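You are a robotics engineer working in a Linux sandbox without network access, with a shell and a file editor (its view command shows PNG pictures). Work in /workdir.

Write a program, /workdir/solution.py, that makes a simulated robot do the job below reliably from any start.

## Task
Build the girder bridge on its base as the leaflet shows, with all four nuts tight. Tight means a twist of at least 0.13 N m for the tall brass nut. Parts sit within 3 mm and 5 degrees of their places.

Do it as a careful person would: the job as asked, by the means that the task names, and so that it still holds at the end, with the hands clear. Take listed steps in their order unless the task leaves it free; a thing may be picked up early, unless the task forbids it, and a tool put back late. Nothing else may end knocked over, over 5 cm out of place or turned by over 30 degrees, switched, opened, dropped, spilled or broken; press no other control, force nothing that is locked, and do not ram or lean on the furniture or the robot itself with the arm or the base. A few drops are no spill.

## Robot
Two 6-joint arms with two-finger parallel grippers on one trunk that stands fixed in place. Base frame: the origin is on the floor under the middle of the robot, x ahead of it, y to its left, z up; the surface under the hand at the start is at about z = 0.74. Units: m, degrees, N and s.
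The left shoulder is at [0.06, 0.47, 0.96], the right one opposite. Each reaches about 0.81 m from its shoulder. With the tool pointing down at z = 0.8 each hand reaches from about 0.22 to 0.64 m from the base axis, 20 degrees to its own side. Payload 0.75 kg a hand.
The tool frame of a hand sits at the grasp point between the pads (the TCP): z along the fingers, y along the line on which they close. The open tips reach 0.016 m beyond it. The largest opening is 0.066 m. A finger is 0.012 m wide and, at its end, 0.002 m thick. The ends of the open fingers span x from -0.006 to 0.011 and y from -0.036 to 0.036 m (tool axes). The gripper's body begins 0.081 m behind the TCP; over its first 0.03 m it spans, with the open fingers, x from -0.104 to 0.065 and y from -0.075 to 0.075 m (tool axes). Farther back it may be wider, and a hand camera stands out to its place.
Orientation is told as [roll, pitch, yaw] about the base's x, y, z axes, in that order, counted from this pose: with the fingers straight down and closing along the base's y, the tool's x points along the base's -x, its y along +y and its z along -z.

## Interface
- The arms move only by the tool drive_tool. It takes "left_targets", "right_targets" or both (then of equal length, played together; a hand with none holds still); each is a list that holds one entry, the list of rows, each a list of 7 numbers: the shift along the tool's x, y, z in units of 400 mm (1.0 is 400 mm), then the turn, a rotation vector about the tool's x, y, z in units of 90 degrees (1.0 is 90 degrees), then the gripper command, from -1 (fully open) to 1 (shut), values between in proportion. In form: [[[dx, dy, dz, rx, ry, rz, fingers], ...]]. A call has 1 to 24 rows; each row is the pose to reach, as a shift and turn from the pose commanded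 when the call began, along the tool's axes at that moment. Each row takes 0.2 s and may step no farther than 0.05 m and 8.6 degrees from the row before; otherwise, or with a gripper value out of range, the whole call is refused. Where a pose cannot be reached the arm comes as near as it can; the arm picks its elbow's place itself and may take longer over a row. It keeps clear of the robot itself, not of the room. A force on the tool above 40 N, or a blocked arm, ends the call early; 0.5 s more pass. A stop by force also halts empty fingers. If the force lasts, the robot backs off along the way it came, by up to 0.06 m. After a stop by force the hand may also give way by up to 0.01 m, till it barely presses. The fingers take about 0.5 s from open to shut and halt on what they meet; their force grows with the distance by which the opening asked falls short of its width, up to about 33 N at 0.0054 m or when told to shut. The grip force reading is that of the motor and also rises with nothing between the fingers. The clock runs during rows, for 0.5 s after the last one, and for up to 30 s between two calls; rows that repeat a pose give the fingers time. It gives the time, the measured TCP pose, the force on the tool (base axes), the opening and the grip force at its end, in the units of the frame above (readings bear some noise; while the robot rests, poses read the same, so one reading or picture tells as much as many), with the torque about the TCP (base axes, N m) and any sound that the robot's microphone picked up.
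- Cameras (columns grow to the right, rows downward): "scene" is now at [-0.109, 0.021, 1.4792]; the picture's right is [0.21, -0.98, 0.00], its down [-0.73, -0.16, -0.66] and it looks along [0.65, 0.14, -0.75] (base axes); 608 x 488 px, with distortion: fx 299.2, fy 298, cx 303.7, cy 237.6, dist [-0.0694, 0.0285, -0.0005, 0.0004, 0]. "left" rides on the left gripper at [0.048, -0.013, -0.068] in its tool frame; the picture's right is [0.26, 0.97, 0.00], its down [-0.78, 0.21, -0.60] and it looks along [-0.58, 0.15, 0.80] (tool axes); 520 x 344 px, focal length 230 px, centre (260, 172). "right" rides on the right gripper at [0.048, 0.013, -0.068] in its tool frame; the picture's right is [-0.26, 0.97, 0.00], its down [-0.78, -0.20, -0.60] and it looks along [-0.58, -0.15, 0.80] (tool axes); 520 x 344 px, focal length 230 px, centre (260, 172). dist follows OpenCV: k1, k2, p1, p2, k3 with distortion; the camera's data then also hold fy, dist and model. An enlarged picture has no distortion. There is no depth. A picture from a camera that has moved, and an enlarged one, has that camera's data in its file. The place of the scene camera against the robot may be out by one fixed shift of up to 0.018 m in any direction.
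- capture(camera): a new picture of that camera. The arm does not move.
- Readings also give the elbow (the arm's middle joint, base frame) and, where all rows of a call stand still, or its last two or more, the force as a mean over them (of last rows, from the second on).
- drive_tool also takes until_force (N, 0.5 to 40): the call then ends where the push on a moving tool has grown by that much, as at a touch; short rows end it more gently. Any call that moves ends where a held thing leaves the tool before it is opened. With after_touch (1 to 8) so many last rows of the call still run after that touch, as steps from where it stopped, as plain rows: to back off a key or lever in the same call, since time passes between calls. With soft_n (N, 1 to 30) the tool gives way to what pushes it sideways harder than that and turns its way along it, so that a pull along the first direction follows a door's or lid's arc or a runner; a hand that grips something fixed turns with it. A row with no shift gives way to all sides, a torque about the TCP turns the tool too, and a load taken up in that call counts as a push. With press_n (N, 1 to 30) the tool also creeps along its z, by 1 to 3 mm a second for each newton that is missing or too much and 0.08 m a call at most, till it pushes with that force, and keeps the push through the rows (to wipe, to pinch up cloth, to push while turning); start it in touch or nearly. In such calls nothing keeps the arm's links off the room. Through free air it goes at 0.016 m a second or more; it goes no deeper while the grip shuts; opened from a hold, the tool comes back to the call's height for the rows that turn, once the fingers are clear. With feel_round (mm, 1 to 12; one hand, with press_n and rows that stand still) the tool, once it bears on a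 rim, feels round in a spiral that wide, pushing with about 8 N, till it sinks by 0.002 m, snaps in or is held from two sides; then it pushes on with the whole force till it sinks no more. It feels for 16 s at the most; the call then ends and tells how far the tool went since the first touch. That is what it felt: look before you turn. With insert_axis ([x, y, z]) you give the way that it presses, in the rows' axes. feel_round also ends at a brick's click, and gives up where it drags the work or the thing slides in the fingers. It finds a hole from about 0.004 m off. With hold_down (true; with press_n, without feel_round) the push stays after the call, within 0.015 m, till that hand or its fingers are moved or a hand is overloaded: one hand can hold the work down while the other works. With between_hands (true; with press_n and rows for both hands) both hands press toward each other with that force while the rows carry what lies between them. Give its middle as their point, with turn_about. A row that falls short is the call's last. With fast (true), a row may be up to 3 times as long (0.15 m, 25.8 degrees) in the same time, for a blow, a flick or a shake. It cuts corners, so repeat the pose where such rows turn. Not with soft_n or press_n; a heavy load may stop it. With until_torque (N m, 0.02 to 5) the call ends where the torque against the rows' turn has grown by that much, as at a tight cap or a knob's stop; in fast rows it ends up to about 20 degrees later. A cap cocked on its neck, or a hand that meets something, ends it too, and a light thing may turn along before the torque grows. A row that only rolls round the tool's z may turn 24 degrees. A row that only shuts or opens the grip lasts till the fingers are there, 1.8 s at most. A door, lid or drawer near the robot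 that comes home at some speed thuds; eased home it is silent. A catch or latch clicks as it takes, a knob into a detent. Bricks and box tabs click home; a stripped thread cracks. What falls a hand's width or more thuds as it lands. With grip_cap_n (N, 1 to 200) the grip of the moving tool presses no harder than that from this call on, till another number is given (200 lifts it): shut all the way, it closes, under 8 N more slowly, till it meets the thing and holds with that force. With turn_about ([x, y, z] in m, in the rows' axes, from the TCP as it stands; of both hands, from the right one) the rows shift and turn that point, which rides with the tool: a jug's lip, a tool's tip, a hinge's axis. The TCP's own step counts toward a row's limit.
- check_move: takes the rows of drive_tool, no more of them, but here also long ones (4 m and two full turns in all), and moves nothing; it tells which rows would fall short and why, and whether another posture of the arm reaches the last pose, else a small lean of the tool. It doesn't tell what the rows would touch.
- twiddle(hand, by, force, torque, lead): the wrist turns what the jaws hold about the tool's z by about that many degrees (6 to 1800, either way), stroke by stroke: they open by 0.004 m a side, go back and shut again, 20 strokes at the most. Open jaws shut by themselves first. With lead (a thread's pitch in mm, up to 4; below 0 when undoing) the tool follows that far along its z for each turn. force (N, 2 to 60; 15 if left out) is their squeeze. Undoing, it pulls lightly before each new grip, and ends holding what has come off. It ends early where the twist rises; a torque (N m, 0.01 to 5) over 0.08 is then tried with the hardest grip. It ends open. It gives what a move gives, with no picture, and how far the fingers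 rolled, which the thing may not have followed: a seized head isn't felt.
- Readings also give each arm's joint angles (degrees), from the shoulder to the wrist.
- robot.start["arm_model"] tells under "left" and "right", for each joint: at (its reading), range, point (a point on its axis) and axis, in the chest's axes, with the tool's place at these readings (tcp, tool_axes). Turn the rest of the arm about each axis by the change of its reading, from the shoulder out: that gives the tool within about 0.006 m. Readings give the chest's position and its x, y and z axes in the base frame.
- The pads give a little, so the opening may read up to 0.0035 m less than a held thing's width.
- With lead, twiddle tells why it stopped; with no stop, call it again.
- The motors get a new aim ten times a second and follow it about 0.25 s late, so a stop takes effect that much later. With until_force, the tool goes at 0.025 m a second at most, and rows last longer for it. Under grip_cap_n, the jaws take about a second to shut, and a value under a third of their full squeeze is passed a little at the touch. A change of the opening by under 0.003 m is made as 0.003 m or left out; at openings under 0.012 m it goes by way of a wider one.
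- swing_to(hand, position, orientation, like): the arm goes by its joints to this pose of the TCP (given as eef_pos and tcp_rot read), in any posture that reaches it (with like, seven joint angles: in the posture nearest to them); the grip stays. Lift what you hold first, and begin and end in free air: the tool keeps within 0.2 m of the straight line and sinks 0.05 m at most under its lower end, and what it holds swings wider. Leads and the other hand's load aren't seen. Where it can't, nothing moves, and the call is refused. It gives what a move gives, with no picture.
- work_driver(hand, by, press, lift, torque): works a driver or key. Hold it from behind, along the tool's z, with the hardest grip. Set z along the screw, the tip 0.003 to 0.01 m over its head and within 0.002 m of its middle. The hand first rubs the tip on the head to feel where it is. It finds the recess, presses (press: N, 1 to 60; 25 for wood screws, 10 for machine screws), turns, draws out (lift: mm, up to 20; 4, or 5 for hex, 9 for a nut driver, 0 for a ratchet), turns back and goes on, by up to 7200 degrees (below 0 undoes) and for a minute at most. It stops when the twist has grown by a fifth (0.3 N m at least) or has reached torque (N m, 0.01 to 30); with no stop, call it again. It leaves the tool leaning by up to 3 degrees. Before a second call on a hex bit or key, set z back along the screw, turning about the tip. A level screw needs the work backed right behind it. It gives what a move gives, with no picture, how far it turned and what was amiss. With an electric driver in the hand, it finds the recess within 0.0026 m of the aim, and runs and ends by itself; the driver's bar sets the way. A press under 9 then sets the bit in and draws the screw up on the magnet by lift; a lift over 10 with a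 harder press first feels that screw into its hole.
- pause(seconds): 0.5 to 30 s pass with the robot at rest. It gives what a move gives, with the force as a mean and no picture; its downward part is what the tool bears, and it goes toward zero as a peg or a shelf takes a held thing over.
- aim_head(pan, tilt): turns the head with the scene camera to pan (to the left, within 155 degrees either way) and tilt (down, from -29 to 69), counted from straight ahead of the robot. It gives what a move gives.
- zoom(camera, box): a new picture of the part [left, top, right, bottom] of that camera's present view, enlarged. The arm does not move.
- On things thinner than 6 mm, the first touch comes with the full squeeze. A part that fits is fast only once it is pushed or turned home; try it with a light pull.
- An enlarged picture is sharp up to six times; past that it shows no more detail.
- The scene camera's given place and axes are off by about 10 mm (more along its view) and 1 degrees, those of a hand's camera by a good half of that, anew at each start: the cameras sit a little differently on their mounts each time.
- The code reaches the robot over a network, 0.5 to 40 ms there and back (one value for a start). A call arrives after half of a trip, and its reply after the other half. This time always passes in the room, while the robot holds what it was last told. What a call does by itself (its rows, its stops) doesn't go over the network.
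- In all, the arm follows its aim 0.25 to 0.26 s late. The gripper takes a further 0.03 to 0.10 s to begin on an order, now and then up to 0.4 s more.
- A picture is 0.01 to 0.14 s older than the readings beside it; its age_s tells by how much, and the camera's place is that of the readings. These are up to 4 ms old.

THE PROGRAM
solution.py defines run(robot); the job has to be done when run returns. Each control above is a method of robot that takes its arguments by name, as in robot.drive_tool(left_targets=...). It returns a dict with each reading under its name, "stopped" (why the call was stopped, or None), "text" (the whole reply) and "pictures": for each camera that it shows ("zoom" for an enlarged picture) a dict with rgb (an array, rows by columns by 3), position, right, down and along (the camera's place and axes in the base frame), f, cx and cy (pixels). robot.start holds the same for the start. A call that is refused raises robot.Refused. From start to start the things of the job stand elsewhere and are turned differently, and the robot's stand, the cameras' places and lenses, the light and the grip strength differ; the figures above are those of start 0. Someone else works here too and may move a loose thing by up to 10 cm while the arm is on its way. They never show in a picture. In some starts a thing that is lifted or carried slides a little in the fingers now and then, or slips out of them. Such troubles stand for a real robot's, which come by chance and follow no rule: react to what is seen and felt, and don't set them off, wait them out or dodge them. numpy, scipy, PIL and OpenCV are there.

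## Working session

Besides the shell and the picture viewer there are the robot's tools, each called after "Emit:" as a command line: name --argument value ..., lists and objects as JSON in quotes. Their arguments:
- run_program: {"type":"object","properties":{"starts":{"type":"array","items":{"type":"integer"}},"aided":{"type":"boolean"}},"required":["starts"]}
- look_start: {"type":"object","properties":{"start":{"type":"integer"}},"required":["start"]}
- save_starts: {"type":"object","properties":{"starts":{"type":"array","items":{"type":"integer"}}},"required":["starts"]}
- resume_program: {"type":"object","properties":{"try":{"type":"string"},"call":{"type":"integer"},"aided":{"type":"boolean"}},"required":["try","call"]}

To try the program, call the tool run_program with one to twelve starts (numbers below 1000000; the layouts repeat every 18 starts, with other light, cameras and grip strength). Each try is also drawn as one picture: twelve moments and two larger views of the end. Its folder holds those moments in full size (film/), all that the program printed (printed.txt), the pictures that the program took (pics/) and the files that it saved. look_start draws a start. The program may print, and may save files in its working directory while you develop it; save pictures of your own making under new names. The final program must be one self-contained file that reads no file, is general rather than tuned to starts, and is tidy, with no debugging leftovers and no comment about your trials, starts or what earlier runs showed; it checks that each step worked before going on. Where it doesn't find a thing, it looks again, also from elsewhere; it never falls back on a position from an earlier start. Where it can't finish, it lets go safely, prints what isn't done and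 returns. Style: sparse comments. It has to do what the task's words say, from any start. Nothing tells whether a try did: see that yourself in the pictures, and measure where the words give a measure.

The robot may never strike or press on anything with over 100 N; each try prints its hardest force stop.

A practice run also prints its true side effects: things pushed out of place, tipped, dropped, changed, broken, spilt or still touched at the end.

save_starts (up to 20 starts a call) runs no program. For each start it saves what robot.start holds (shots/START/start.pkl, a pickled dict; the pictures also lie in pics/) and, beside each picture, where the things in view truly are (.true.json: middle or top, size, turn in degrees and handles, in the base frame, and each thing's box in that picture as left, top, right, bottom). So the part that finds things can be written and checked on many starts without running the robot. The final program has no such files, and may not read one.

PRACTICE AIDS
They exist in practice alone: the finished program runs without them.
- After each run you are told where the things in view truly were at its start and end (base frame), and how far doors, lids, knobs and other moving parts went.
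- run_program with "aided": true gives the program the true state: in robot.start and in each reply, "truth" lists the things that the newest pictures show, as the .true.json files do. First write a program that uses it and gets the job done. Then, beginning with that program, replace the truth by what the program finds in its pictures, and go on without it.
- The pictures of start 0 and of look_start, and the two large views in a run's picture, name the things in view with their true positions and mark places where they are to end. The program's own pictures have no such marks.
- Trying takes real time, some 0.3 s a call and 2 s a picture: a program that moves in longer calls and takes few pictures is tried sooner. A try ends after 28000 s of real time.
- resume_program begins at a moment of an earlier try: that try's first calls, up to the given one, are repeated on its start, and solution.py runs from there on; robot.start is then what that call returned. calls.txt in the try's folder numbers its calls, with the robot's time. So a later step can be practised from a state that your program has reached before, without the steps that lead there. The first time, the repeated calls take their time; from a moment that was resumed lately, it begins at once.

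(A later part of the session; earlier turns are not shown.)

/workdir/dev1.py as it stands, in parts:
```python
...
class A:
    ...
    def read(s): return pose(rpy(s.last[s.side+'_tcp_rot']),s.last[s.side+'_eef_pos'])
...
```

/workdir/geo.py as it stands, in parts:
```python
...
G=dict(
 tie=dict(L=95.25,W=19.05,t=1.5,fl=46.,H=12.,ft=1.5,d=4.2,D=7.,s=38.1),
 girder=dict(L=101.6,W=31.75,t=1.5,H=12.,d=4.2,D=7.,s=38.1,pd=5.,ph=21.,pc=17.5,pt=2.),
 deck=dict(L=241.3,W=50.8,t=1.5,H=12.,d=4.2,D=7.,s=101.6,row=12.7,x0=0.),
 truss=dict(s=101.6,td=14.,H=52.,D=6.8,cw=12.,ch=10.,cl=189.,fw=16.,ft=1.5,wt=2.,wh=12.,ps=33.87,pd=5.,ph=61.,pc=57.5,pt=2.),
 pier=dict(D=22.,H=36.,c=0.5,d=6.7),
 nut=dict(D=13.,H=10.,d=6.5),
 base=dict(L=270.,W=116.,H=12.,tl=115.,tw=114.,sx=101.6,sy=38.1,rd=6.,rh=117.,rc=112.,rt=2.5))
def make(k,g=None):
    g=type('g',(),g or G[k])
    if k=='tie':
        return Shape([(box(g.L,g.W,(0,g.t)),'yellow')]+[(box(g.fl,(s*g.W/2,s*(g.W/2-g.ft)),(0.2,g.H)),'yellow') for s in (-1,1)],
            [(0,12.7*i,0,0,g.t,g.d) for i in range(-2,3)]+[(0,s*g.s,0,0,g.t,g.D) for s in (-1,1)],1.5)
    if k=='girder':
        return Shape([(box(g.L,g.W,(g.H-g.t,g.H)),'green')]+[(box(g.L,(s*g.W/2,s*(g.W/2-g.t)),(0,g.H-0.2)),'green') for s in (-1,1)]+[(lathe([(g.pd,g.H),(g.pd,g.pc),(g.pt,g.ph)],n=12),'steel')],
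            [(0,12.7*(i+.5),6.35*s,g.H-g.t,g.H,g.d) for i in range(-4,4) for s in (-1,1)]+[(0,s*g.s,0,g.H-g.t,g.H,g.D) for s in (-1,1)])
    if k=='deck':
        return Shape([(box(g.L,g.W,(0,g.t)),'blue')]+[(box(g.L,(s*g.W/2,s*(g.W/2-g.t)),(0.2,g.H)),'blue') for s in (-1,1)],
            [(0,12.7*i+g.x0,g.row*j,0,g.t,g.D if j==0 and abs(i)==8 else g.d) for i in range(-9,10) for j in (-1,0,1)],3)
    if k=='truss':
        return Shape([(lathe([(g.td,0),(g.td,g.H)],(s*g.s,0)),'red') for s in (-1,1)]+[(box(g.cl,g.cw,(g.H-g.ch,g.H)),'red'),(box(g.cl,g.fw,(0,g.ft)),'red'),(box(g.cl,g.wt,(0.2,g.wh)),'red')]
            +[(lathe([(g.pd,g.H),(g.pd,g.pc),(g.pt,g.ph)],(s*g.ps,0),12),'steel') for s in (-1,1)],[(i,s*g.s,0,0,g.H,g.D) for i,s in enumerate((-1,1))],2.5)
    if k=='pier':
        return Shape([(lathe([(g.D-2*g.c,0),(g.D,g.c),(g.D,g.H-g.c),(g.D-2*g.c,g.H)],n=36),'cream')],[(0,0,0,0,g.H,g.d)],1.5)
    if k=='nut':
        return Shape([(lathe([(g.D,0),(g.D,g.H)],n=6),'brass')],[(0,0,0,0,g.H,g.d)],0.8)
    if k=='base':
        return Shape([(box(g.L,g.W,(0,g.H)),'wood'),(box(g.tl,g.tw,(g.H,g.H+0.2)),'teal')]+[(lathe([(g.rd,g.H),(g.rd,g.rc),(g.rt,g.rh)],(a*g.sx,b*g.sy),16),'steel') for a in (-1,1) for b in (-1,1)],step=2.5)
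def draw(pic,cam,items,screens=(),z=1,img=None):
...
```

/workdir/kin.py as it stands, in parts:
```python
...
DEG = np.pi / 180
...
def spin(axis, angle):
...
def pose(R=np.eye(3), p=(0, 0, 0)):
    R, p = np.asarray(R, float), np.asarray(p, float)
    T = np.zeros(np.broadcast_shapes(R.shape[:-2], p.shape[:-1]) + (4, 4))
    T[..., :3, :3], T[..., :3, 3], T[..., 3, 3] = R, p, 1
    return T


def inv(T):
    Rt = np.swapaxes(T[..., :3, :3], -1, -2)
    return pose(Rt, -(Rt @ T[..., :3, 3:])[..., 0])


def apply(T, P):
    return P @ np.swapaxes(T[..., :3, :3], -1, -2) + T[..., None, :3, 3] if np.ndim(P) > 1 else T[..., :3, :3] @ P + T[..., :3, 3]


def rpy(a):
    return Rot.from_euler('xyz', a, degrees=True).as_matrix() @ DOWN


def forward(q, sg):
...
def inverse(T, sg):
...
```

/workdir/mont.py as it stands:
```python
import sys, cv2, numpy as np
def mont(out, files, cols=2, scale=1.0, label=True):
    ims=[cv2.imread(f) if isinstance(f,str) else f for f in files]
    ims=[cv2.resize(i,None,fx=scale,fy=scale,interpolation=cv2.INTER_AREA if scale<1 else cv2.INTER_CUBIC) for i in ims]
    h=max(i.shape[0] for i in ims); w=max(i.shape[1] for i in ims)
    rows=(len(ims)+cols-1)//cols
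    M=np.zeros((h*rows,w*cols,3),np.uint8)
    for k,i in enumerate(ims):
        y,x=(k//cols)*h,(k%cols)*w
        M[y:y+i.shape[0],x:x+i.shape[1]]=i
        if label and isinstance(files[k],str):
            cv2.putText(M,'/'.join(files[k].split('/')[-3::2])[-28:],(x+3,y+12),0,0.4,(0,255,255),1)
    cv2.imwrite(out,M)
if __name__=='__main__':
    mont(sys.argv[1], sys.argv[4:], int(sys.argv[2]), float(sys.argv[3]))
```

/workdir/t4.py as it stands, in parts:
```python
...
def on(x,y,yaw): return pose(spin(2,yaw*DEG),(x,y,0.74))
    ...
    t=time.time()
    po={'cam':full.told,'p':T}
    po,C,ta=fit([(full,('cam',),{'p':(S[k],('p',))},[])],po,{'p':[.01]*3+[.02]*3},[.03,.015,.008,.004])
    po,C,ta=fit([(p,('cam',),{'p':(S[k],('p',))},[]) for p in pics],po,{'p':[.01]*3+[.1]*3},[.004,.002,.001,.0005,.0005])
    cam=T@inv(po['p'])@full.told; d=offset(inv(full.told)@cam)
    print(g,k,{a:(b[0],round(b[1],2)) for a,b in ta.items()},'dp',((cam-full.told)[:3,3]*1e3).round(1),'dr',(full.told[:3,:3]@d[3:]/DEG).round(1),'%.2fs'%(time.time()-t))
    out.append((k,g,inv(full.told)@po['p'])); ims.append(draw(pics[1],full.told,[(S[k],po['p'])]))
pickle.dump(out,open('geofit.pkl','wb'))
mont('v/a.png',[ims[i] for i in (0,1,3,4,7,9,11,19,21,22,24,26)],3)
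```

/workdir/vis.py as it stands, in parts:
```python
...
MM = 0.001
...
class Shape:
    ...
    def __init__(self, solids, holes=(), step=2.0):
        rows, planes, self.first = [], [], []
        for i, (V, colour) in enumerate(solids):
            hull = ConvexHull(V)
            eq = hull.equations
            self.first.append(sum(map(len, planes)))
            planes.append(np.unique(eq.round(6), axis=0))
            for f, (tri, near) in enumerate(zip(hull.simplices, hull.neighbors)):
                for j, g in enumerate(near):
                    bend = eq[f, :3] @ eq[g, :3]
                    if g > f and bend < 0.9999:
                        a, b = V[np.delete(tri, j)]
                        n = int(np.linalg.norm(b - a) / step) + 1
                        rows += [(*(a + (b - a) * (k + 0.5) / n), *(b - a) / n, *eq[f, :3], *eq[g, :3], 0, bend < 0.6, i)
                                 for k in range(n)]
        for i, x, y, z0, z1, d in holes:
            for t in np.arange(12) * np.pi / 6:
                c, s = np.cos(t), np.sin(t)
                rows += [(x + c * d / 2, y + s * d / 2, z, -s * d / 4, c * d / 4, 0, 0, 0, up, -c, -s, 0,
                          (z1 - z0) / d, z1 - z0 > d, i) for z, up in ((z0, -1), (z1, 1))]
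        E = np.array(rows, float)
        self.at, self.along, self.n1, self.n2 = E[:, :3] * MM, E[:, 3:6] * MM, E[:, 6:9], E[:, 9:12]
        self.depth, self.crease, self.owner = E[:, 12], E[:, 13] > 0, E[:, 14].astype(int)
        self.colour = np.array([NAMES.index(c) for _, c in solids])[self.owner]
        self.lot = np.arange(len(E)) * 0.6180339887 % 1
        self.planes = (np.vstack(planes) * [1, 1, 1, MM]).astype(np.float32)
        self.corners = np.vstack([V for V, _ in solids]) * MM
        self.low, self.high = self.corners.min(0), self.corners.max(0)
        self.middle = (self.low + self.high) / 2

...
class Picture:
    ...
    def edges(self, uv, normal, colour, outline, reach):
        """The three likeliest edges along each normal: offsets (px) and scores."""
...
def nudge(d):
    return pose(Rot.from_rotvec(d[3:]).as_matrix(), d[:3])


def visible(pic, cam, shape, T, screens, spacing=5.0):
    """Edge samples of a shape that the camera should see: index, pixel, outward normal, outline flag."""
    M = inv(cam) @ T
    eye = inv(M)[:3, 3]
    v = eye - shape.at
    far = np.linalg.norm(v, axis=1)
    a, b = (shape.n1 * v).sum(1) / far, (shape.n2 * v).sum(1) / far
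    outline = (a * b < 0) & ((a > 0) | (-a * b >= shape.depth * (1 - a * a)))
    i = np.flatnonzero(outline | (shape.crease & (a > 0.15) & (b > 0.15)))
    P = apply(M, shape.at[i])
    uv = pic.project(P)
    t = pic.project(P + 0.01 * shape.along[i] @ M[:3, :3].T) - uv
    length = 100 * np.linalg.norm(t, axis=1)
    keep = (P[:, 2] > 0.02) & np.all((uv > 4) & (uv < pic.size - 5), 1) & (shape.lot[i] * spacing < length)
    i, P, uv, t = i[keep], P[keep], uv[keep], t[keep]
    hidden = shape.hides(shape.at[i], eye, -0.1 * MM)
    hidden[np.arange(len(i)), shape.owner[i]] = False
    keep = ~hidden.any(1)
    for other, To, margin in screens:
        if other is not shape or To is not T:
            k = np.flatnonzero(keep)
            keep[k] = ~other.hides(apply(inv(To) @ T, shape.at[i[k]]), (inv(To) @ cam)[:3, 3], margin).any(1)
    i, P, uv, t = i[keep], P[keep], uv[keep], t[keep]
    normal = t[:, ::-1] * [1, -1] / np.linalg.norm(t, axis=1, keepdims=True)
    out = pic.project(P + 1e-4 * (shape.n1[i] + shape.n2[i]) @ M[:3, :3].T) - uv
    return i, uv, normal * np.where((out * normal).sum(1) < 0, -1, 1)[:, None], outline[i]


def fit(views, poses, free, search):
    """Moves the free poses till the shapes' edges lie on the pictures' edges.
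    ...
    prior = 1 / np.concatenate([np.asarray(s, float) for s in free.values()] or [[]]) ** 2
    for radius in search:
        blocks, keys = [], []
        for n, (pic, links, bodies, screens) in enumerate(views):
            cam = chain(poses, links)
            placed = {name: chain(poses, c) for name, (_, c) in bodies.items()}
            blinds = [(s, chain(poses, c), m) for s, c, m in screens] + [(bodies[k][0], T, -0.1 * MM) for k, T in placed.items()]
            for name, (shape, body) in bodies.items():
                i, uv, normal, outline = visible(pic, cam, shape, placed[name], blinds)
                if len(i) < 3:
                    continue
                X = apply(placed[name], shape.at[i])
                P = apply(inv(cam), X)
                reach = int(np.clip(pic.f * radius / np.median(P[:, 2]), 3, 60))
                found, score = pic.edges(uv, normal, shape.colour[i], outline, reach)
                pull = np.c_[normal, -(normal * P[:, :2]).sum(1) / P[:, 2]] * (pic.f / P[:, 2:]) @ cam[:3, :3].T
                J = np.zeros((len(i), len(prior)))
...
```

View /workdir/v/a.png

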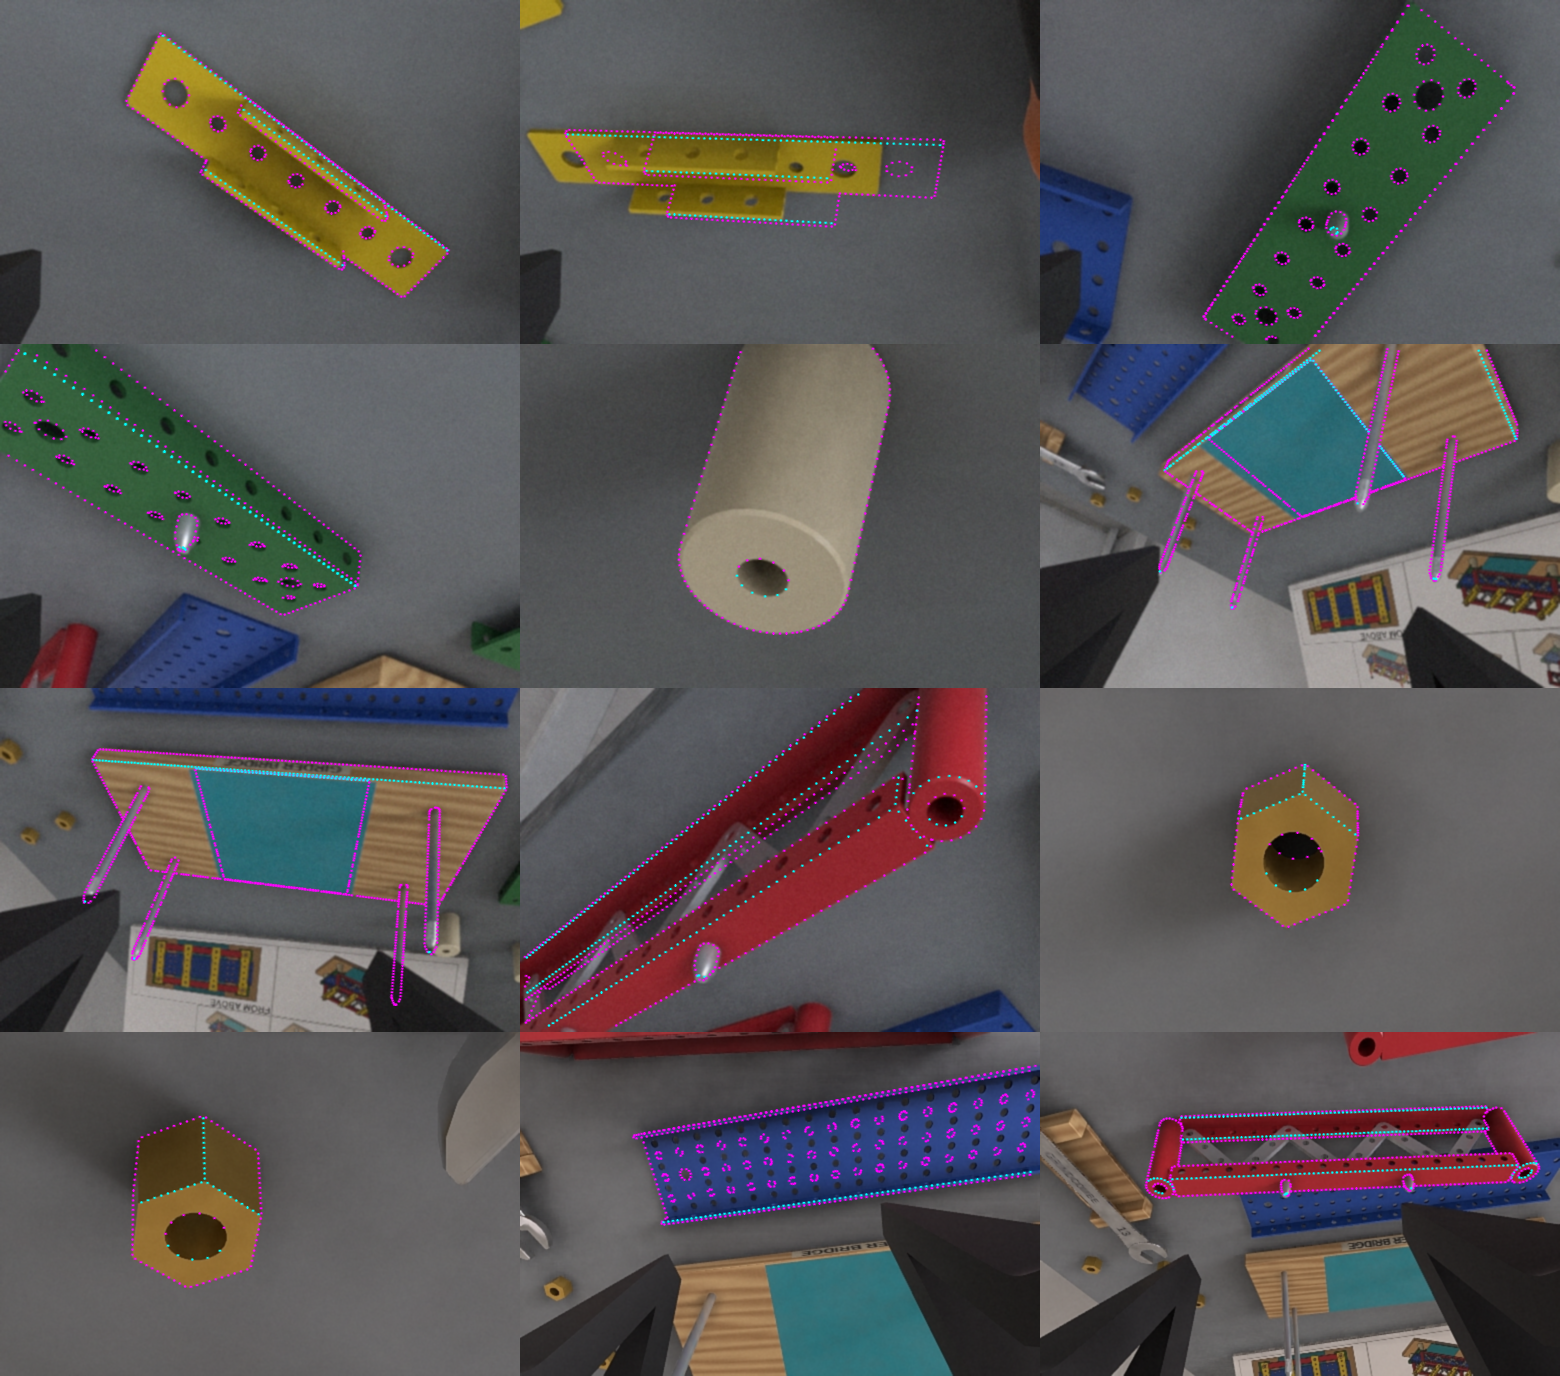

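```bash
cd /workdir; sed -i 's/bend < 0.6/bend < 0.8/' vis.py; python3 - <<'EOF'
s=open('geo.py').read()
s=s.replace("[(0,12.7*i+g.x0,g.row*j,0,g.t,g.D if j==0 and abs(i)==8 else g.d) for i in range(-9,10) for j in (-1,0,1)],3)","[(0,12.7*i,g.row*j,0,g.t,g.d) for i in range(-9,10) for j in (-1.5,-.5,.5,1.5) if abs(i)!=8 or abs(j)>1]+[(0,s*g.s,0,0,g.t,g.D) for s in (-1,1)],3)").replace(",x0=0.","").replace("tl=115.","tl=120.").replace("fl=46.","fl=44.5")
open('geo.py','w').write(s)
s=open('t4.py').read()
s=s.replace("po={'cam':full.told,'p':T}","""sg=1 if P[g[0]][2]=='left' else -1
    tcp=np.array(P[g[0]][4][P[g[0]][2]+'_eef_pos']); E=pose(p=tcp)@pose(Rot.from_rotvec((-4.5,1,4.2) if sg>0 else (-3,-2.5,6),degrees=True).as_matrix())@pose(p=-tcp)
    if k=='nut': T=on(.476,-.239,165)
    po={'cam':full.told,'p':inv(E)@T}""").replace("[.03,.015,.008,.004]","[.02,.015,.015,.008,.004]").replace("    print(g,k","    if 0:print(g,k")
open('t4.py','w').write(s)
EOF
python3 t4.py; cat > t5.py <<'EOF'
from geo import *
import pickle,sys
from scipy.spatial import cKDTree
from mont import mont
P=pickle.load(open('geo.pkl','rb')); F=pickle.load(open('geofit.pkl','rb'))
fixed={'tie':['s'],'girder':['s'],'deck':['s'],'truss':['s'],'pier':['D'],'nut':['D'],'base':['sx']}
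ims=[];res=[]
for k in G:
    g=dict(G[k]); gr=[]
    for kk,idx,T in F:
        if kk==k:
            full=Picture(P[idx[0]][3]); gr.append([[full]+[Picture(P[i][3],full.grey) for i in idx[1:]],T,idx])
    names=[n for n in g if n not in fixed[k]]
    for it,rad in enumerate((.003,.002,.0015,.001,.001,.0007,.0005,.0005)):
        S=make(k,g); D=[]
        key=lambda S:np.c_[S.at*1e3,(S.n1+S.n2)*.3]
        for n in names:
            S2=make(k,{**g,n:g[n]+0.002}); d,j=cKDTree(key(S2)).query(key(S)); D.append(np.where(d[:,None]<0.02,(S2.at[j]-S.at)/0.002,0))
        D=np.array(D); H=np.diag([1/1.5**2]*len(names)); b=-H@np.array([g[n]-G[k][n] for n in names]); rms=[]
        for q in gr:
            po,C,ta=fit([(p,(),{'p':(S,('p',))},[]) for p in q[0]],{'p':q[1]},{'p':[.01]*3+[.1]*3},[rad,rad/2]); q[1]=T=po['p']
            A=[];r=[];W=[]
            for p in q[0][1:]:
                i,uv,nm,o=visible(p,np.eye(4),S,T,[]); X=apply(T,S.at[i]); reach=int(np.clip(p.f*rad/np.median(X[:,2]),3,60))
                f,sc=p.edges(uv,nm,S.colour[i],o,reach); w=sc*np.exp(-.5*(f/(reach*.5))**2); j=w.argmax(1); f=f[np.arange(len(j)),j]; w=w.max(1); w=w/(w+.15)
                pull=np.c_[nm,-(nm*X[:,:2]).sum(1)/X[:,2]]*(p.f/X[:,2:])
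                A.append(np.c_[np.einsum('pnk,nk->np',D[:,i]@T[:3,:3].T,pull),pull,np.cross(X-T[:3,3],pull)]);r.append(f);W.append(w)
            A=np.vstack(A);r=np.concatenate(r);W=np.concatenate(W); n=len(names); rms.append(np.sqrt((W*r*r).sum()/W.sum()))
            HH=(A.T*W)@A+1e-6*np.eye(n+6); bb=(A.T*W)@r; K=HH[:n,n:]@np.linalg.inv(HH[n:,n:])
            H=H+HH[:n,:n]-K@HH[n:,:n]; b=b+bb[:n]-K@bb[n:]
        for n,d in zip(names,np.linalg.solve(H,b)): g[n]+=d
    print(k,{n:round(float(v),2) for n,v in g.items()},np.round(rms,2))
    for q in gr: res.append((k,q[2],q[1]))
    if k in('deck','truss','base'):
        for q in gr[{'deck':slice(0,2),'truss':slice(1,5),'base':slice(6,9)}[k]]: ims.append(draw(q[0][-1],np.eye(4),[(make(k,g),q[1])]))
pickle.dump(res,open('geofit2.pkl','wb'))
mont('v/a.png',ims,3)
EOF
python3 t5.py
```

```text
tie {'L': 95.16, 'W': 19.27, 't': 0.27, 'fl': 43.88, 'H': 10.92, 'ft': 1.83, 'd': 3.74, 'D': 6.2, 's': 38.1} [0.43 0.71 0.32]
girder {'L': 101.57, 'W': 31.71, 't': 1.38, 'H': 11.67, 'd': 3.82, 'D': 6.44, 's': 38.1, 'pd': 6.02, 'ph': 20.88, 'pc': 17.56, 'pt': 3.05} [0.55 0.37 0.45]
deck {'L': 240.95, 'W': 50.48, 't': 1.65, 'H': 11.73, 'd': 4.08, 'D': 6.49, 's': 101.6, 'row': 12.67} [0.27 0.4 ]
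truss {'s': 101.6, 'td': 13.9, 'H': 51.42, 'D': 6.7, 'cw': 12.04, 'ch': 10.39, 'cl': 191.2, 'fw': 16.11, 'ft': 0.02, 'wt': 1.84, 'wh': 11.01, 'ps': 33.83, 'pd': 5.9, 'ph': 60.81, 'pc': 57.81, 'pt': 3.11} [0.6  0.51 0.58 0.39 0.62 0.59]
pier {'D': 22.0, 'H': 35.23, 'c': 0.01, 'd': 7.08} [0.36 0.38 0.41]
nut {'D': 13.0, 'H': 10.21, 'd': 6.68} [0.23 0.6  0.69]
base {'L': 269.45, 'W': 115.86, 'H': 12.22, 'tl': 123.64, 'tw': 112.09, 'sx': 101.6, 'sy': 38.04, 'rd': 5.72, 'rh': 114.01, 'rc': 110.09, 'rt': 1.71} [0.67 0.59 0.61 0.52 0.62 0.57 0.79 0.64 0.5  0.6  0.59 0.46 0.53 0.36
 0.6  0.5  0.57 0.57]
```

View /workdir/v/a.png

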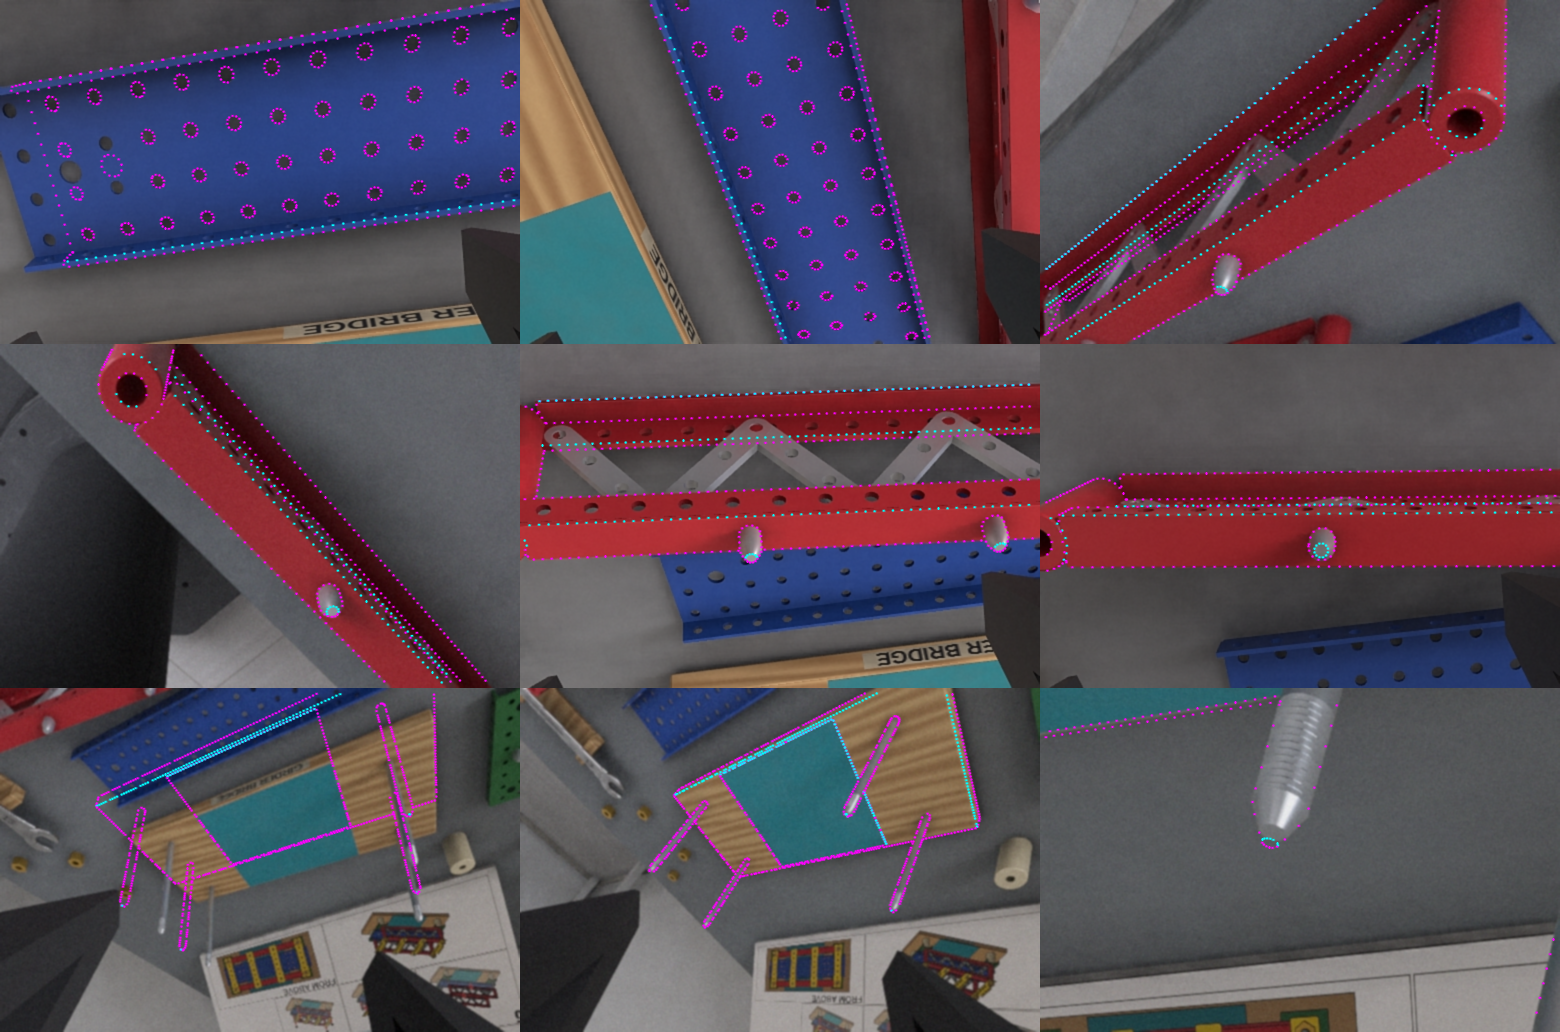

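```bash
cd /workdir; python3 - <<'EOF'
s=open('vis.py').read()
s=s.replace("def visible(pic, cam, shape, T, screens, spacing=5.0):","def visible(pic, cam, shape, T, screens, holes=True, spacing=5.0):")
s=s.replace("i = np.flatnonzero(outline | (shape.crease & (a > 0.15) & (b > 0.15)))","""i = np.flatnonzero(outline | (shape.crease & (a > 0.15) & (b > 0.15)) if holes else outline & (shape.depth == 0))""")
s=s.replace("placed[name], blinds)","placed[name], blinds, radius < 3.5 * MM)")
open('vis.py','w').write(s)
s=open('geo.py').read()
s=s.replace("tl=120.,tw=114.","tl=124.,tw=112.").replace("pd=5.","pd=6.").replace("pt=2.","pt=3.").replace("rc=112.,rt=2.5","rc=113.,rt=3.").replace("d=4.2","d=4.").replace("D=7.","D=6.5").replace("cl=189.","cl=191.").replace("fl=44.5","fl=44.")
open('geo.py','w').write(s)
s=open('t4.py').read()
a=s.index("    po={'cam':full.told,'p':inv(E)@T}"); b=s.index("    cam=T@inv")
s=s[:a]+"""    best=None; rng=np.random.default_rng(0)
    for tr in range(12):
        po={'cam':full.told,'p':inv(E)@T@nudge(rng.normal(size=6)*[.008,.008,.004,.02,.02,.04]*(tr>0))}
        po,C,ta=fit([(full,('cam',),{'p':(S[k],('p',))},[])],po,{'p':[.02]*3+[.04]*3},[.02,.015,.008,.004])
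        po,C,ta=fit([(p,('cam',),{'p':(S[k],('p',))},[]) for p in pics],po,{'p':[.01]*3+[.1]*3},[.004,.002,.001,.0005,.0005])
        sc=np.mean([v[1] for v in ta.values()])
        if best is None or sc>best[0]: best=(sc,po,ta,tr)
    sc,po,ta,tr=best
"""+s[b:]
s=s.replace("if 0:print(g,k,{a:(b[0],round(b[1],2)) for a,b in ta.items()},'dp',((cam-full.told)[:3,3]*1e3).round(1)","r=P[g[0]][4];sd=P[g[0]][2];print(g[0],k,tr,round(sc,2),np.round(np.delete(r[sd+'_joint angles'],2)),'dp',((apply(cam@inv(full.told),tcp)-tcp)*1e3).round(1)").replace(",'%.2fs'%(time.time()-t)","")
open('t4.py','w').write(s)
EOF
python3 t4.py; python3 t5.py
```

```text
0 tie 0 0.84 [ 22.  18. 113.   1.  49.  22.] dp [-5.3 -5.  -3.4] dr [-3.6 -0.7  4.5]
2 tie 0 0.79 [  13.    6.  143.   80.   14. -104.] dp [-6.  17.4 -3.3] dr [2.1 0.5 8.2]
4 tie 0 0.86 [ 29.  20. 109. -11.  54. -64.] dp [-2.   0.6 -5.3] dr [-4.8 -0.5  3.8]
6 girder 0 0.85 [45. 27. 96.  0. 56. 45.] dp [-9.3 -2.6 -0.4] dr [-8.7  2.2  4.5]
8 girder 0 0.5 [  29.   18.  127.   70.   28. -112.] dp [ 5.7 13.2 -3.9] dr [-0.1 -0.3  6.4]
10 girder 1 0.86 [ 50.  33.  87.  -8.  66. -46.] dp [-8.5 -2.2 -3.9] dr [-5.   0.1  3.8]
18 pier 4 0.94 [18. 41. 69.  1. 70. 17.] dp [-7.8 -2.6 -3.7] dr [-4.6 -2.1  3.5]
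20 pier 0 0.94 [ 17.  23. 107.   5.  25.  -7.] dp [-2.3  7.  -1. ] dr [-4.1 -2.2  3.2]
22 pier 9 0.95 [   1.   32.   98.   48.   48. -102.] dp [ 1.5 13.  -3.2] dr [-1.5 -1.7  8.9]
24 base 8 0.81 [ 40.  18.  99.  22.  33. -36.] dp [ 0.   4.2 -1.7] dr [-4.8 -0.3  4.6]
26 base 0 0.84 [ 49.  23. 100.  -9.  17.  11.] dp [-3.9  1.3 -1.6] dr [-5.7  0.9  3.3]
28 base 0 0.85 [ 60.  30.  76. -24.  53.  51.] dp [-12.6  -3.2  -6.4] dr [-5.6  2.5  1.6]
30 base 4 0.75 [ 33.  41.  43.  17.  86. -56.] dp [-3.7  1.3 -2.1] dr [-5.3 -0.3  2.7]
32 base 0 0.84 [48. 34. 64. -1. 62.  3.] dp [-8.6 -1.6 -3. ] dr [-5.6  1.   2.4]
34 base 0 0.82 [ 32.  22.  84.  25.  54. -54.] dp [-0.1  2.8 -0.9] dr [-4.8 -0.6  4.2]
36 base 2 0.84 [ 64.  23.  78. -25.  63.  31.] dp [-13.1  -1.1  -8.2] dr [-5.4  2.7  1.2]
38 base 0 0.83 [ 34.  19.  83.  23.  59. -23.] dp [-4.   0.6 -1.4] dr [-5.2 -0.3  3.8]
40 base 0 0.68 [ 41.  19. 103.   8.  17. -10.] dp [-0.6  4.6 -0.5] dr [-5.2  0.2  4.2]
42 truss 0 0.63 [64. 30. 80. -0. 71. 64.] dp [-16.8  -7.9   0.7] dr [-5.1  2.2  2.8]
45 truss 1 0.7 [ 58.   8. 124.   1.  27.  -3.] dp [-5.5 -1.7  0.6] dr [-4.7  1.3  4. ]
47 truss 1 0.65 [ 57.  18.  98.  -0.  64. -93.] dp [-3.3 -5.7 -1.8] dr [-5.2  0.8  3.2]
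49 nut 0 0.96 [29. 34. 87.  0. 59. 29.] dp [-4.7  3.3  8.5] dr [-2.6 -1.3  7.2]
51 nut 0 0.93 [ 20.  23. 112.  36.  29. -69.] dp [-10.   -3.8   3.1] dr [-3.9 -2.4  7.3]
53 nut 0 0.93 [ 34.  38.  81. -10.  66. -61.] dp [ 2.3 -1.2 12.2] dr [-3.9 -0.8  7. ]
55 deck 0 0.89 [45. 50. 48.  7. 89. 44.] dp [-0.5  3.4  7.3] dr [-1.6 -1.4  5.7]
58 deck 0 0.96 [ 48.  36.  69.   0.  74. -32.] dp [ 1.  -4.1  8.3] dr [-2.8 -1.6  6.4]
61 truss 0 0.87 [ 66.  16. 105. -24.  52.  80.] dp [-7.5  7.   8.7] dr [-2.7 -2.2  7.1]
64 truss 1 0.78 [48. 32. 80.  8. 75. 45.] dp [ 15.5 -33.  -65. ] dr [ 0.6 10.2  6.6]
67 truss 2 0.92 [ 51.  22.  90.  -0.  66. -28.] dp [ 15.7  34.  -36.7] dr [-1.5  2.2  6.8]
70 base 0 0.82 [44. 38. 48.  0. 85. -1.] dp [-2.6 -1.5  5.4] dr [-3.2 -2.2  5.2]
72 base 0 0.84 [ 34.  13. 106.  28.  33. -46.] dp [-10.1  -5.1  -2.9] dr [-4.2 -3.9  6.4]
74 base 0 0.79 [ 44.  17. 109.   2.  13.  -3.] dp [-13.2   0.   -1.3] dr [-4.3 -3.8  6.6]
76 base 0 0.82 [ 57.  22.  89. -24.  46.  50.] dp [-10.1   4.1   4.1] dr [-4.  -3.   6.4]
78 base 0 0.76 [ 28.  33.  56.  18.  81. -63.] dp [-0.8 -6.9  0.6] dr [-3.9 -3.   5.1]
80 base 0 0.83 [44. 26. 77.  0. 58. -1.] dp [-5.3 -2.   3.5] dr [-3.8 -2.6  6.2]
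82 base 0 0.81 [ 26.  18.  91.  28.  55. -61.] dp [-6.2 -8.1 -2.5] dr [-4.1 -3.5  6. ]
84 base 1 0.87 [ 28.  14.  91.  26.  59. -30.] dp [-7.5 -6.5 -2.1] dr [-3.7 -3.6  5.9]
86 base 3 0.81 [ 62.  14.  91. -26.  58.  31.] dp [-7.5  1.9  5.4] dr [-4.  -2.8  6. ]
tie {'L': 95.16, 'W': 19.26, 't': 0.28, 'fl': 43.87, 'H': 10.95, 'ft': 1.84, 'd': 3.74, 'D': 6.2, 's': 38.1} [0.43 0.73 0.32]
girder {'L': 101.57, 'W': 31.71, 't': 1.38, 'H': 11.67, 'd': 3.82, 'D': 6.44, 's': 38.1, 'pd': 6.04, 'ph': 20.84, 'pc': 17.59, 'pt': 2.93} [0.55 0.36 0.46]
deck {'L': 240.91, 'W': 50.49, 't': 1.64, 'H': 11.65, 'd': 4.08, 'D': 6.72, 's': 101.6, 'row': 12.67} [0.28 0.4 ]
truss {'s': 101.6, 'td': 13.83, 'H': 51.56, 'D': 6.74, 'cw': 12.02, 'ch': 10.42, 'cl': 191.18, 'fw': 16.08, 'ft': -0.01, 'wt': 1.85, 'wh': 11.05, 'ps': 33.85, 'pd': 5.88, 'ph': 60.93, 'pc': 57.81, 'pt': 3.17} [0.6  0.53 0.57 0.39 0.56 0.48]
pier {'D': 22.0, 'H': 35.86, 'c': 0.5, 'd': 6.43} [0.58 1.45 1.07]
nut {'D': 13.0, 'H': 10.21, 'd': 6.68} [0.24 0.6  0.69]
base {'L': 269.52, 'W': 115.91, 'H': 12.2, 'tl': 123.62, 'tw': 112.04, 'sx': 101.6, 'sy': 38.04, 'rd': 5.7, 'rh': 113.89, 'rc': 109.4, 'rt': 2.53} [0.68 0.59 0.61 0.5  0.62 0.59 0.64 0.64 0.63 0.6  0.59 0.48 0.53 0.36
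 0.59 0.52 0.57 0.57]
```

```bash
cd /workdir; cat > t6.py <<'EOF'
from geo import *
import pickle
from scipy.optimize import least_squares
np.set_printoptions(precision=2,suppress=True,linewidth=170)
P=pickle.load(open('geo.pkl','rb')); F=pickle.load(open('geofit2.pkl','rb'))
def on(x,y,yaw): return pose(spin(2,yaw*DEG),(x,y,0.74))
truth={'tie':on(.406,.326,-105),'girder':on(.368,.154,-14),'pier':on(.559,.312,0),'base':on(.528,-.025,-90),'nut':on(.476,-.239,165),'deck':on(.413,-.025,-90)}
def grav(q,sg):
    def U(q):
        T=forward(q,sg); w=T[2,3]-TOOL*T[2,2]; e=0.96+UPPER*np.cos(q[1]+KINK)
        return 0.9*(T[2,3]-0.1*T[2,2])+0.6*w+0.9*e
    return np.array([(U(q+1e-5*np.eye(6)[i])-U(q))/1e-5 for i in range(6)])*9.8
for side,sg in (('left',1),('right',-1)):
    D=[]
    for k,idx,T in F:
        p=P[idx[0]]
        if p[2]!=side or idx[0] in (2,8,64,67): continue
        r=p[4]; tool=pose(rpy(r[side+'_tcp_rot']),r[side+'_eef_pos']); q=inverse(tool,sg)
        W=truth.get(k) if k!='truss' else (on(.284,.038,91) if sg>0 else on(.352,-.072,83))
        D.append((k,q,inv(tool)@Picture(p[3]).told,W,T,grav(q,sg)))
    for name,use in (('cart',[0,1,0,0]),('joint',[1,0,0,0]),('joint+grav',[1,0,1,0]),('joint+cart',[1,1,0,0]),('joint+tool',[1,0,0,1]),('all',[1,1,1,1])):
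        def res(x,pr=False):
            out=[]
            for k,q,M,W,T,g in D:
                A=forward(q+x[:6]*use[0]-x[12:18]*g*use[2],sg); A[:3,3]+=x[6:9]*use[1]; A[:3,:3]=Rot.from_rotvec(x[9:12]*use[1]).as_matrix()@A[:3,:3]
                A=A@nudge(x[18:24]*use[3])
                X=A@M@nudge(x[24:30])@T; e=np.r_[(X[:3,3]-W[:3,3])*1e3,Rot.from_matrix(X[:3,:3]@W[:3,:3].T).as_rotvec(degrees=True)*3]
                if k in('pier','nut'): e[5]=0; e[3:]*=.5
                out.append(e)
                if pr: print('   ',k,e[:3],e[3:]/3)
            return np.r_[np.ravel(out),x[:24]/0.3,x[24:27]/0.004,x[27:30]/0.01]
        s=least_squares(res,np.zeros(30)); e=s.fun[:-30].reshape(-1,6)
        print(side,name,'rms mm',e[:,:3].std(0),'deg',e[:,3:].std(0)/3,'\n  dq',s.x[:6]/DEG,'cart',s.x[6:9]*1e3,s.x[9:12]/DEG,'flex',s.x[12:18]/DEG,'tool',s.x[18:21]*1e3,s.x[21:24]/DEG,'mount',s.x[24:27]*1e3,s.x[27:30]/DEG)
    res(s.x,True)
EOF
python3 t6.py
```

```text
left cart rms mm [7.47 5.89 3.41] deg [1.12 1.11 0.99] 
  dq [0. 0. 0. 0. 0. 0.] cart [-3.13 -3.08 -8.91] [-6.72  0.71  6.07] flex [ 0. -0.  0. -0. -0.  0.] tool [ 0. -0.  0.] [ 0. -0.  0.] mount [ 4.97  5.23 -6.12] [ 1.24 -1.78  2.24]
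left joint rms mm [1.69 3.02 1.96] deg [0.86 0.54 0.28] 
  dq [-0.53 -1.5   2.33  4.12 -4.18  1.05] cart [-0. -0. -0.] [0. 0. 0.] flex [ 0. -0.  0.  0.  0. -0.] tool [-0.  0. -0.] [-0. -0.  0.] mount [ 3.39 -7.99 -1.16] [ 0.26 -0.12 -0.17]
left joint+grav rms mm [1.58 2.79 1.61] deg [0.87 0.58 0.24] 
  dq [-0.55 -3.59  3.29  4.14 -4.01  1.04] cart [ 0. -0. -0.] [ 0.  0. -0.] flex [-0.    0.19 -0.19  1.28  0.57 -0.  ] tool [ 0. -0.  0.] [ 0. -0. -0.] mount [ 3.51 -9.68  1.45] [ 0.23 -0.13 -0.16]
left joint+cart rms mm [0.73 0.73 1.49] deg [0.79 0.4  0.22] 
  dq [-0.59  0.56 -0.65  3.29 -3.1  -0.09] cart [-11.65   6.61   1.1 ] [-1.29  0.33  1.53] flex [-0.  0. -0. -0.  0.  0.] tool [ 0. -0.  0.] [-0. -0.  0.] mount [ 2.48 -5.5   0.05] [ 0.69 -0.01 -0.06]
left joint+tool rms mm [1.71 3.02 1.96] deg [0.86 0.54 0.28] 
  dq [-0.53 -1.51  2.33  4.12 -4.18  0.55] cart [-0.  0. -0.] [-0.  0.  0.] flex [-0.  0. -0. -0. -0. -0.] tool [7.95 0.96 3.86] [ 0.3   0.17 -0.55] mount [ 0.17 -0.21  0.19] [0.02 0.04 0.01]
left all rms mm [0.71 0.65 1.48] deg [0.79 0.41 0.22] 
  dq [-0.61  0.79 -1.05  3.29 -3.02 -0.03] cart [-11.75   6.48   1.47] [-1.38  0.26  1.51] flex [-0.   -0.02  0.1   0.22 -0.24 -0.  ] tool [5.61 1.18 3.88] [0.23 0.67 0.03] mount [-0.05 -0.11  0.04] [-0.   -0.    0.01]
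    tie [0.44 0.38 1.14] [-1.05  0.31 -0.15]
    tie [0.91 0.39 0.64] [-0.62  0.19 -0.07]
    girder [ 0.92  1.46 -2.31] [ 3.03 -1.27 -0.53]
    girder [ 1.04  0.89 -1.6 ] [-0.1   0.64 -0.32]
    truss [-0.09 -1.15 -3.92] [-0.74 -0.04  0.4 ]
    truss [ 0.54 -0.55 -1.11] [-0.2  -0.38  0.2 ]
    truss [ 0.92 -0.12 -2.  ] [ 0.11 -0.27  0.41]
    pier [-0.54 -0.56  1.3 ] [-0.49  0.66  0.  ]
    pier [-1.5  -0.74  2.07] [-0.34 -0.19  0.  ]
    pier [-0.35  0.99  1.51] [-0.25  0.03  0.  ]
    base [-0.64 -0.22  0.83] [ 0.22  0.21 -0.04]
    base [-0.21  0.59  1.03] [0.34 0.02 0.08]
    base [-0.51 -0.22  0.03] [0.02 0.03 0.14]
    base [ 0.92 -0.75  0.55] [ 0.12 -0.05 -0.11]
    base [-0.63 -0.27  0.14] [0.12 0.28 0.08]
    base [-0.01  0.12  0.1 ] [0.18 0.15 0.01]
    base [-0.83  0.36  0.31] [0.23 0.28 0.35]
    base [-0.45 -0.17  0.81] [ 0.05  0.23 -0.06]
    base [ 0.07 -0.45  0.47] [ 0.1  -0.34 -0.1 ]
right cart rms mm [2.16 1.67 2.77] deg [0.6  0.67 0.44] 
  dq [0. 0. 0. 0. 0. 0.] cart [ 0.7   5.28 -3.44] [-3.82 -3.82  5.55] flex [ 0.  0. -0. -0.  0. -0.] tool [-0.  0.  0.] [-0. -0. -0.] mount [ -1.37   1.11 -13.29] [0.7  0.76 0.23]
right joint rms mm [0.44 0.49 2.07] deg [0.13 0.21 0.05] 
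  dq [ 1.14  0.62 -0.29 -3.51 -0.38 -4.33] cart [ 0.  0. -0.] [-0. -0.  0.] flex [ 0. -0.  0.  0.  0. -0.] tool [ 0.  0. -0.] [0. 0. 0.] mount [  1.12   1.89 -11.77] [0.5  0.06 0.01]
right joint+grav rms mm [0.77 0.48 1.49] deg [0.12 0.22 0.06] 
  dq [ 1.13  1.35 -1.51 -3.51 -0.46 -4.34] cart [ 0. -0. -0.] [ 0.  0. -0.] flex [ 0.   -0.09  0.32  0.1   0.02 -0.  ] tool [-0. -0. -0.] [ 0. -0. -0.] mount [  1.43   1.67 -11.63] [ 0.34  0.04 -0.01]
right joint+cart rms mm [0.41 0.47 1.37] deg [0.13 0.17 0.1 ] 
  dq [ 1.14 -0.03  0.8  -3.5  -0.7  -4.59] cart [3.67 4.16 1.22] [-0.24 -0.05 -0.29] flex [-0.  0. -0.  0. -0.  0.] tool [-0. -0. -0.] [ 0. -0. -0.] mount [  0.07   0.06 -12.28] [0.31 0.28 0.21]
right joint+tool rms mm [0.46 0.5  2.05] deg [0.13 0.21 0.05] 
  dq [ 1.14  0.74 -0.39 -3.51 -0.35 -2.18] cart [-0. -0.  0.] [0. 0. 0.] flex [-0. -0. -0.  0.  0. -0.] tool [  5.7    2.68 -10.75] [-0.18  0.45 -2.18] mount [-0.14 -0.06 -0.03] [-0.01 -0.01 -0.01]
right all rms mm [0.47 0.46 0.71] deg [0.15 0.2  0.04] 
  dq [ 1.07  1.09 -0.89 -3.52 -0.74 -2.38] cart [2.65 4.05 8.45] [ 0.31 -0.39 -0.36] flex [ 0.   -0.04  0.36  1.06  0.37 -0.  ] tool [ 7.33  2.33 -7.97] [-0.33  0.08 -2.38] mount [-0.05 -0.05 -0.03] [-0. -0.  0.]
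    deck [-0.12  0.28 -0.32] [ 0.09 -0.07  0.1 ]
    deck [ 0.25 -0.62  0.2 ] [-0.15 -0.4   0.05]
    truss [ 0.78  0.21 -0.13] [-0.1  -0.23  0.13]
    nut [-1.02  0.85 -0.64] [ 0.12 -0.12  0.  ]
    nut [ 0.54  1.03 -0.69] [ 0.37 -0.19  0.  ]
    nut [-0.38  0.06 -1.88] [0.24 0.28 0.  ]
    base [0.43 0.23 0.59] [0.03 0.02 0.04]
    base [-0.1  -0.36  0.6 ] [-0.    0.18  0.07]
    base [-0.19  0.15  1.15] [-0.06  0.09  0.02]
    base [-0.26 -0.17  0.13] [-0.13  0.07  0.03]
    base [ 0.8  -0.11  0.58] [ 0.14  0.26 -0.05]
    base [-0.32 -0.38  0.69] [-0.04  0.11  0.03]
    base [ 0.06 -0.32 -0.19] [0.05 0.27 0.  ]
    base [-0.11 -0.54 -0.07] [-0.02  0.26 -0.02]
    base [-0.35 -0.32 -0.01] [-0.22  0.15  0.07]
```

```bash
cd /workdir
cat > t7.py <<'EOF'
from kin import *
import pickle
np.set_printoptions(precision=2,suppress=True,linewidth=170)
L=pickle.load(open('runs/005_start0/log.pkl','rb'))
for e in L:
    if e[0]=='go' and e[1]=='left':
        _,side,q0,qs,r=e; sg=1
        q=inverse(pose(rpy(r[side+'_tcp_rot']),r[side+'_eef_pos']),sg)
        path=np.vstack([q0,qs]); d=np.diff(path,axis=0)
        last=np.array([d[np.flatnonzero(np.abs(d[:,j])>1e-6)[-1],j] if np.any(np.abs(d[:,j])>1e-6) else 0 for j in range(6)])
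        print((qs[-1]/DEG).round(0),'last',last/DEG,'lag',(qs[-1]-q)/DEG)
EOF
python3 t7.py
```

```text
[ 15. -14. 117.  -0.  77.  15.] last [-4.63 -3.66  4.53 -0.   -1.03 -4.6 ] lag [-0.14 -0.43  0.21 -0.8   0.01 -0.06]
[18. 41. 69. -0. 70. 18.] last [ 0.45  3.44 -6.74  0.   -1.09  0.45] lag [ 0.18 -0.09 -0.02 -0.74  0.23  0.43]
[ 17.  23. 107.   3.  25.  -5.] last [-0.14  3.82  7.51  0.61 -9.02 -4.64] lag [-0.03  0.31  0.11 -1.73 -0.29  0.99]
[   1.   32.   97.   47.   47. -101.] last [-1.64  4.2  -0.96  4.37  2.28 -9.55] lag [-0.13  0.08 -0.54 -1.1  -0.35  0.49]
[ 39.  17.  99.  22.  33. -36.] last [ 4.86 -0.3   0.22 -3.1  -1.87  8.15] lag [-0.21 -0.96  0.27  0.26 -0.33 -0.26]
[ 49.  23. 100.  -8.  16.  11.] last [ 1.85  2.29  0.28 -6.09 -3.21  9.36] lag [ 0.09  0.68  0.28  0.38 -0.39 -0.48]
[ 60.  31.  75. -24.  53.  51.] last [ 2.23  2.37 -5.04 -3.05  7.26  7.96] lag [-0.04  0.33 -0.52  0.49 -0.08 -0.23]
[ 33.  41.  43.  17.  85. -57.] last [-2.24  0.87 -2.72  3.37  2.72 -8.96] lag [-0.02  0.27 -0.55 -0.13  0.09 -0.4 ]
[48. 33. 64. -1. 63.  4.] last [ 2.2  -1.15  3.1  -2.57 -3.23  8.64] lag [ 0.07 -0.99 -0.21 -0.22  0.32  0.52]
[ 32.  21.  84.  25.  55. -54.] last [-2.72 -1.98  3.3   4.34 -1.37 -9.6 ] lag [-0.13 -0.86 -0.11 -0.27  0.07 -0.33]
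[ 64.  23.  78. -25.  63.  31.] last [ 3.6   0.21 -0.73 -5.55  0.94  9.43] lag [ 0.06  0.29 -0.31 -0.01 -0.1   0.36]
[ 34.  18.  83.  23.  59. -23.] last [-5.07 -0.77  0.94  8.01 -0.71 -9.  ] lag [-0.11 -0.89  0.31  0.03 -0.09 -0.19]
[ 41.  20. 104.   8.  17. -10.] last [ 1.5   3.44  4.07 -3.   -8.38  2.55] lag [ 0.11  0.58  0.28  0.28 -0.35 -0.38]
[64. 30. 79. -0. 71. 64.] last [ 2.52  4.58 -2.69 -0.87  6.    8.27] lag [ 0.07  0.54 -0.97  0.47  0.21  0.01]
[ 58.   8. 125.   2.  27.  -3.] last [-0.7   3.82  5.09  0.18 -4.87 -7.52] lag [-0.58  0.28  0.62  0.73  0.02 -0.84]
[ 56.  18.  98.  -0.  63. -94.] last [-0.12  2.86 -2.25 -0.14  3.04 -7.52] lag [-0.32  0.02  0.14  0.23 -0.25 -0.62]
[ 15. -14. 117.  -0.  77.  15.] last [-2.2  -1.4   0.97  0.    0.73  5.69] lag [ 0.16 -0.42 -0.01 -0.77  0.31  0.93]
[55. 26. 79. -0. 76. 55.] last [ 4.08  3.95 -3.77  0.   -0.18  4.08] lag [ 0.08  0.4  -0.53 -0.14 -0.2   0.31]
[ 55.  26.  79.  -0.  76. -35.] last [ 0.   0.   0.   0.   0.  -7.5] lag [ 0.1   0.08  0.13  0.14 -0.23 -0.63]
[55. 26. 79. -0. 76. 55.] last [0.  0.  0.  0.  0.  7.5] lag [ 0.08  0.04  0.19  0.23 -0.2   0.22]
```

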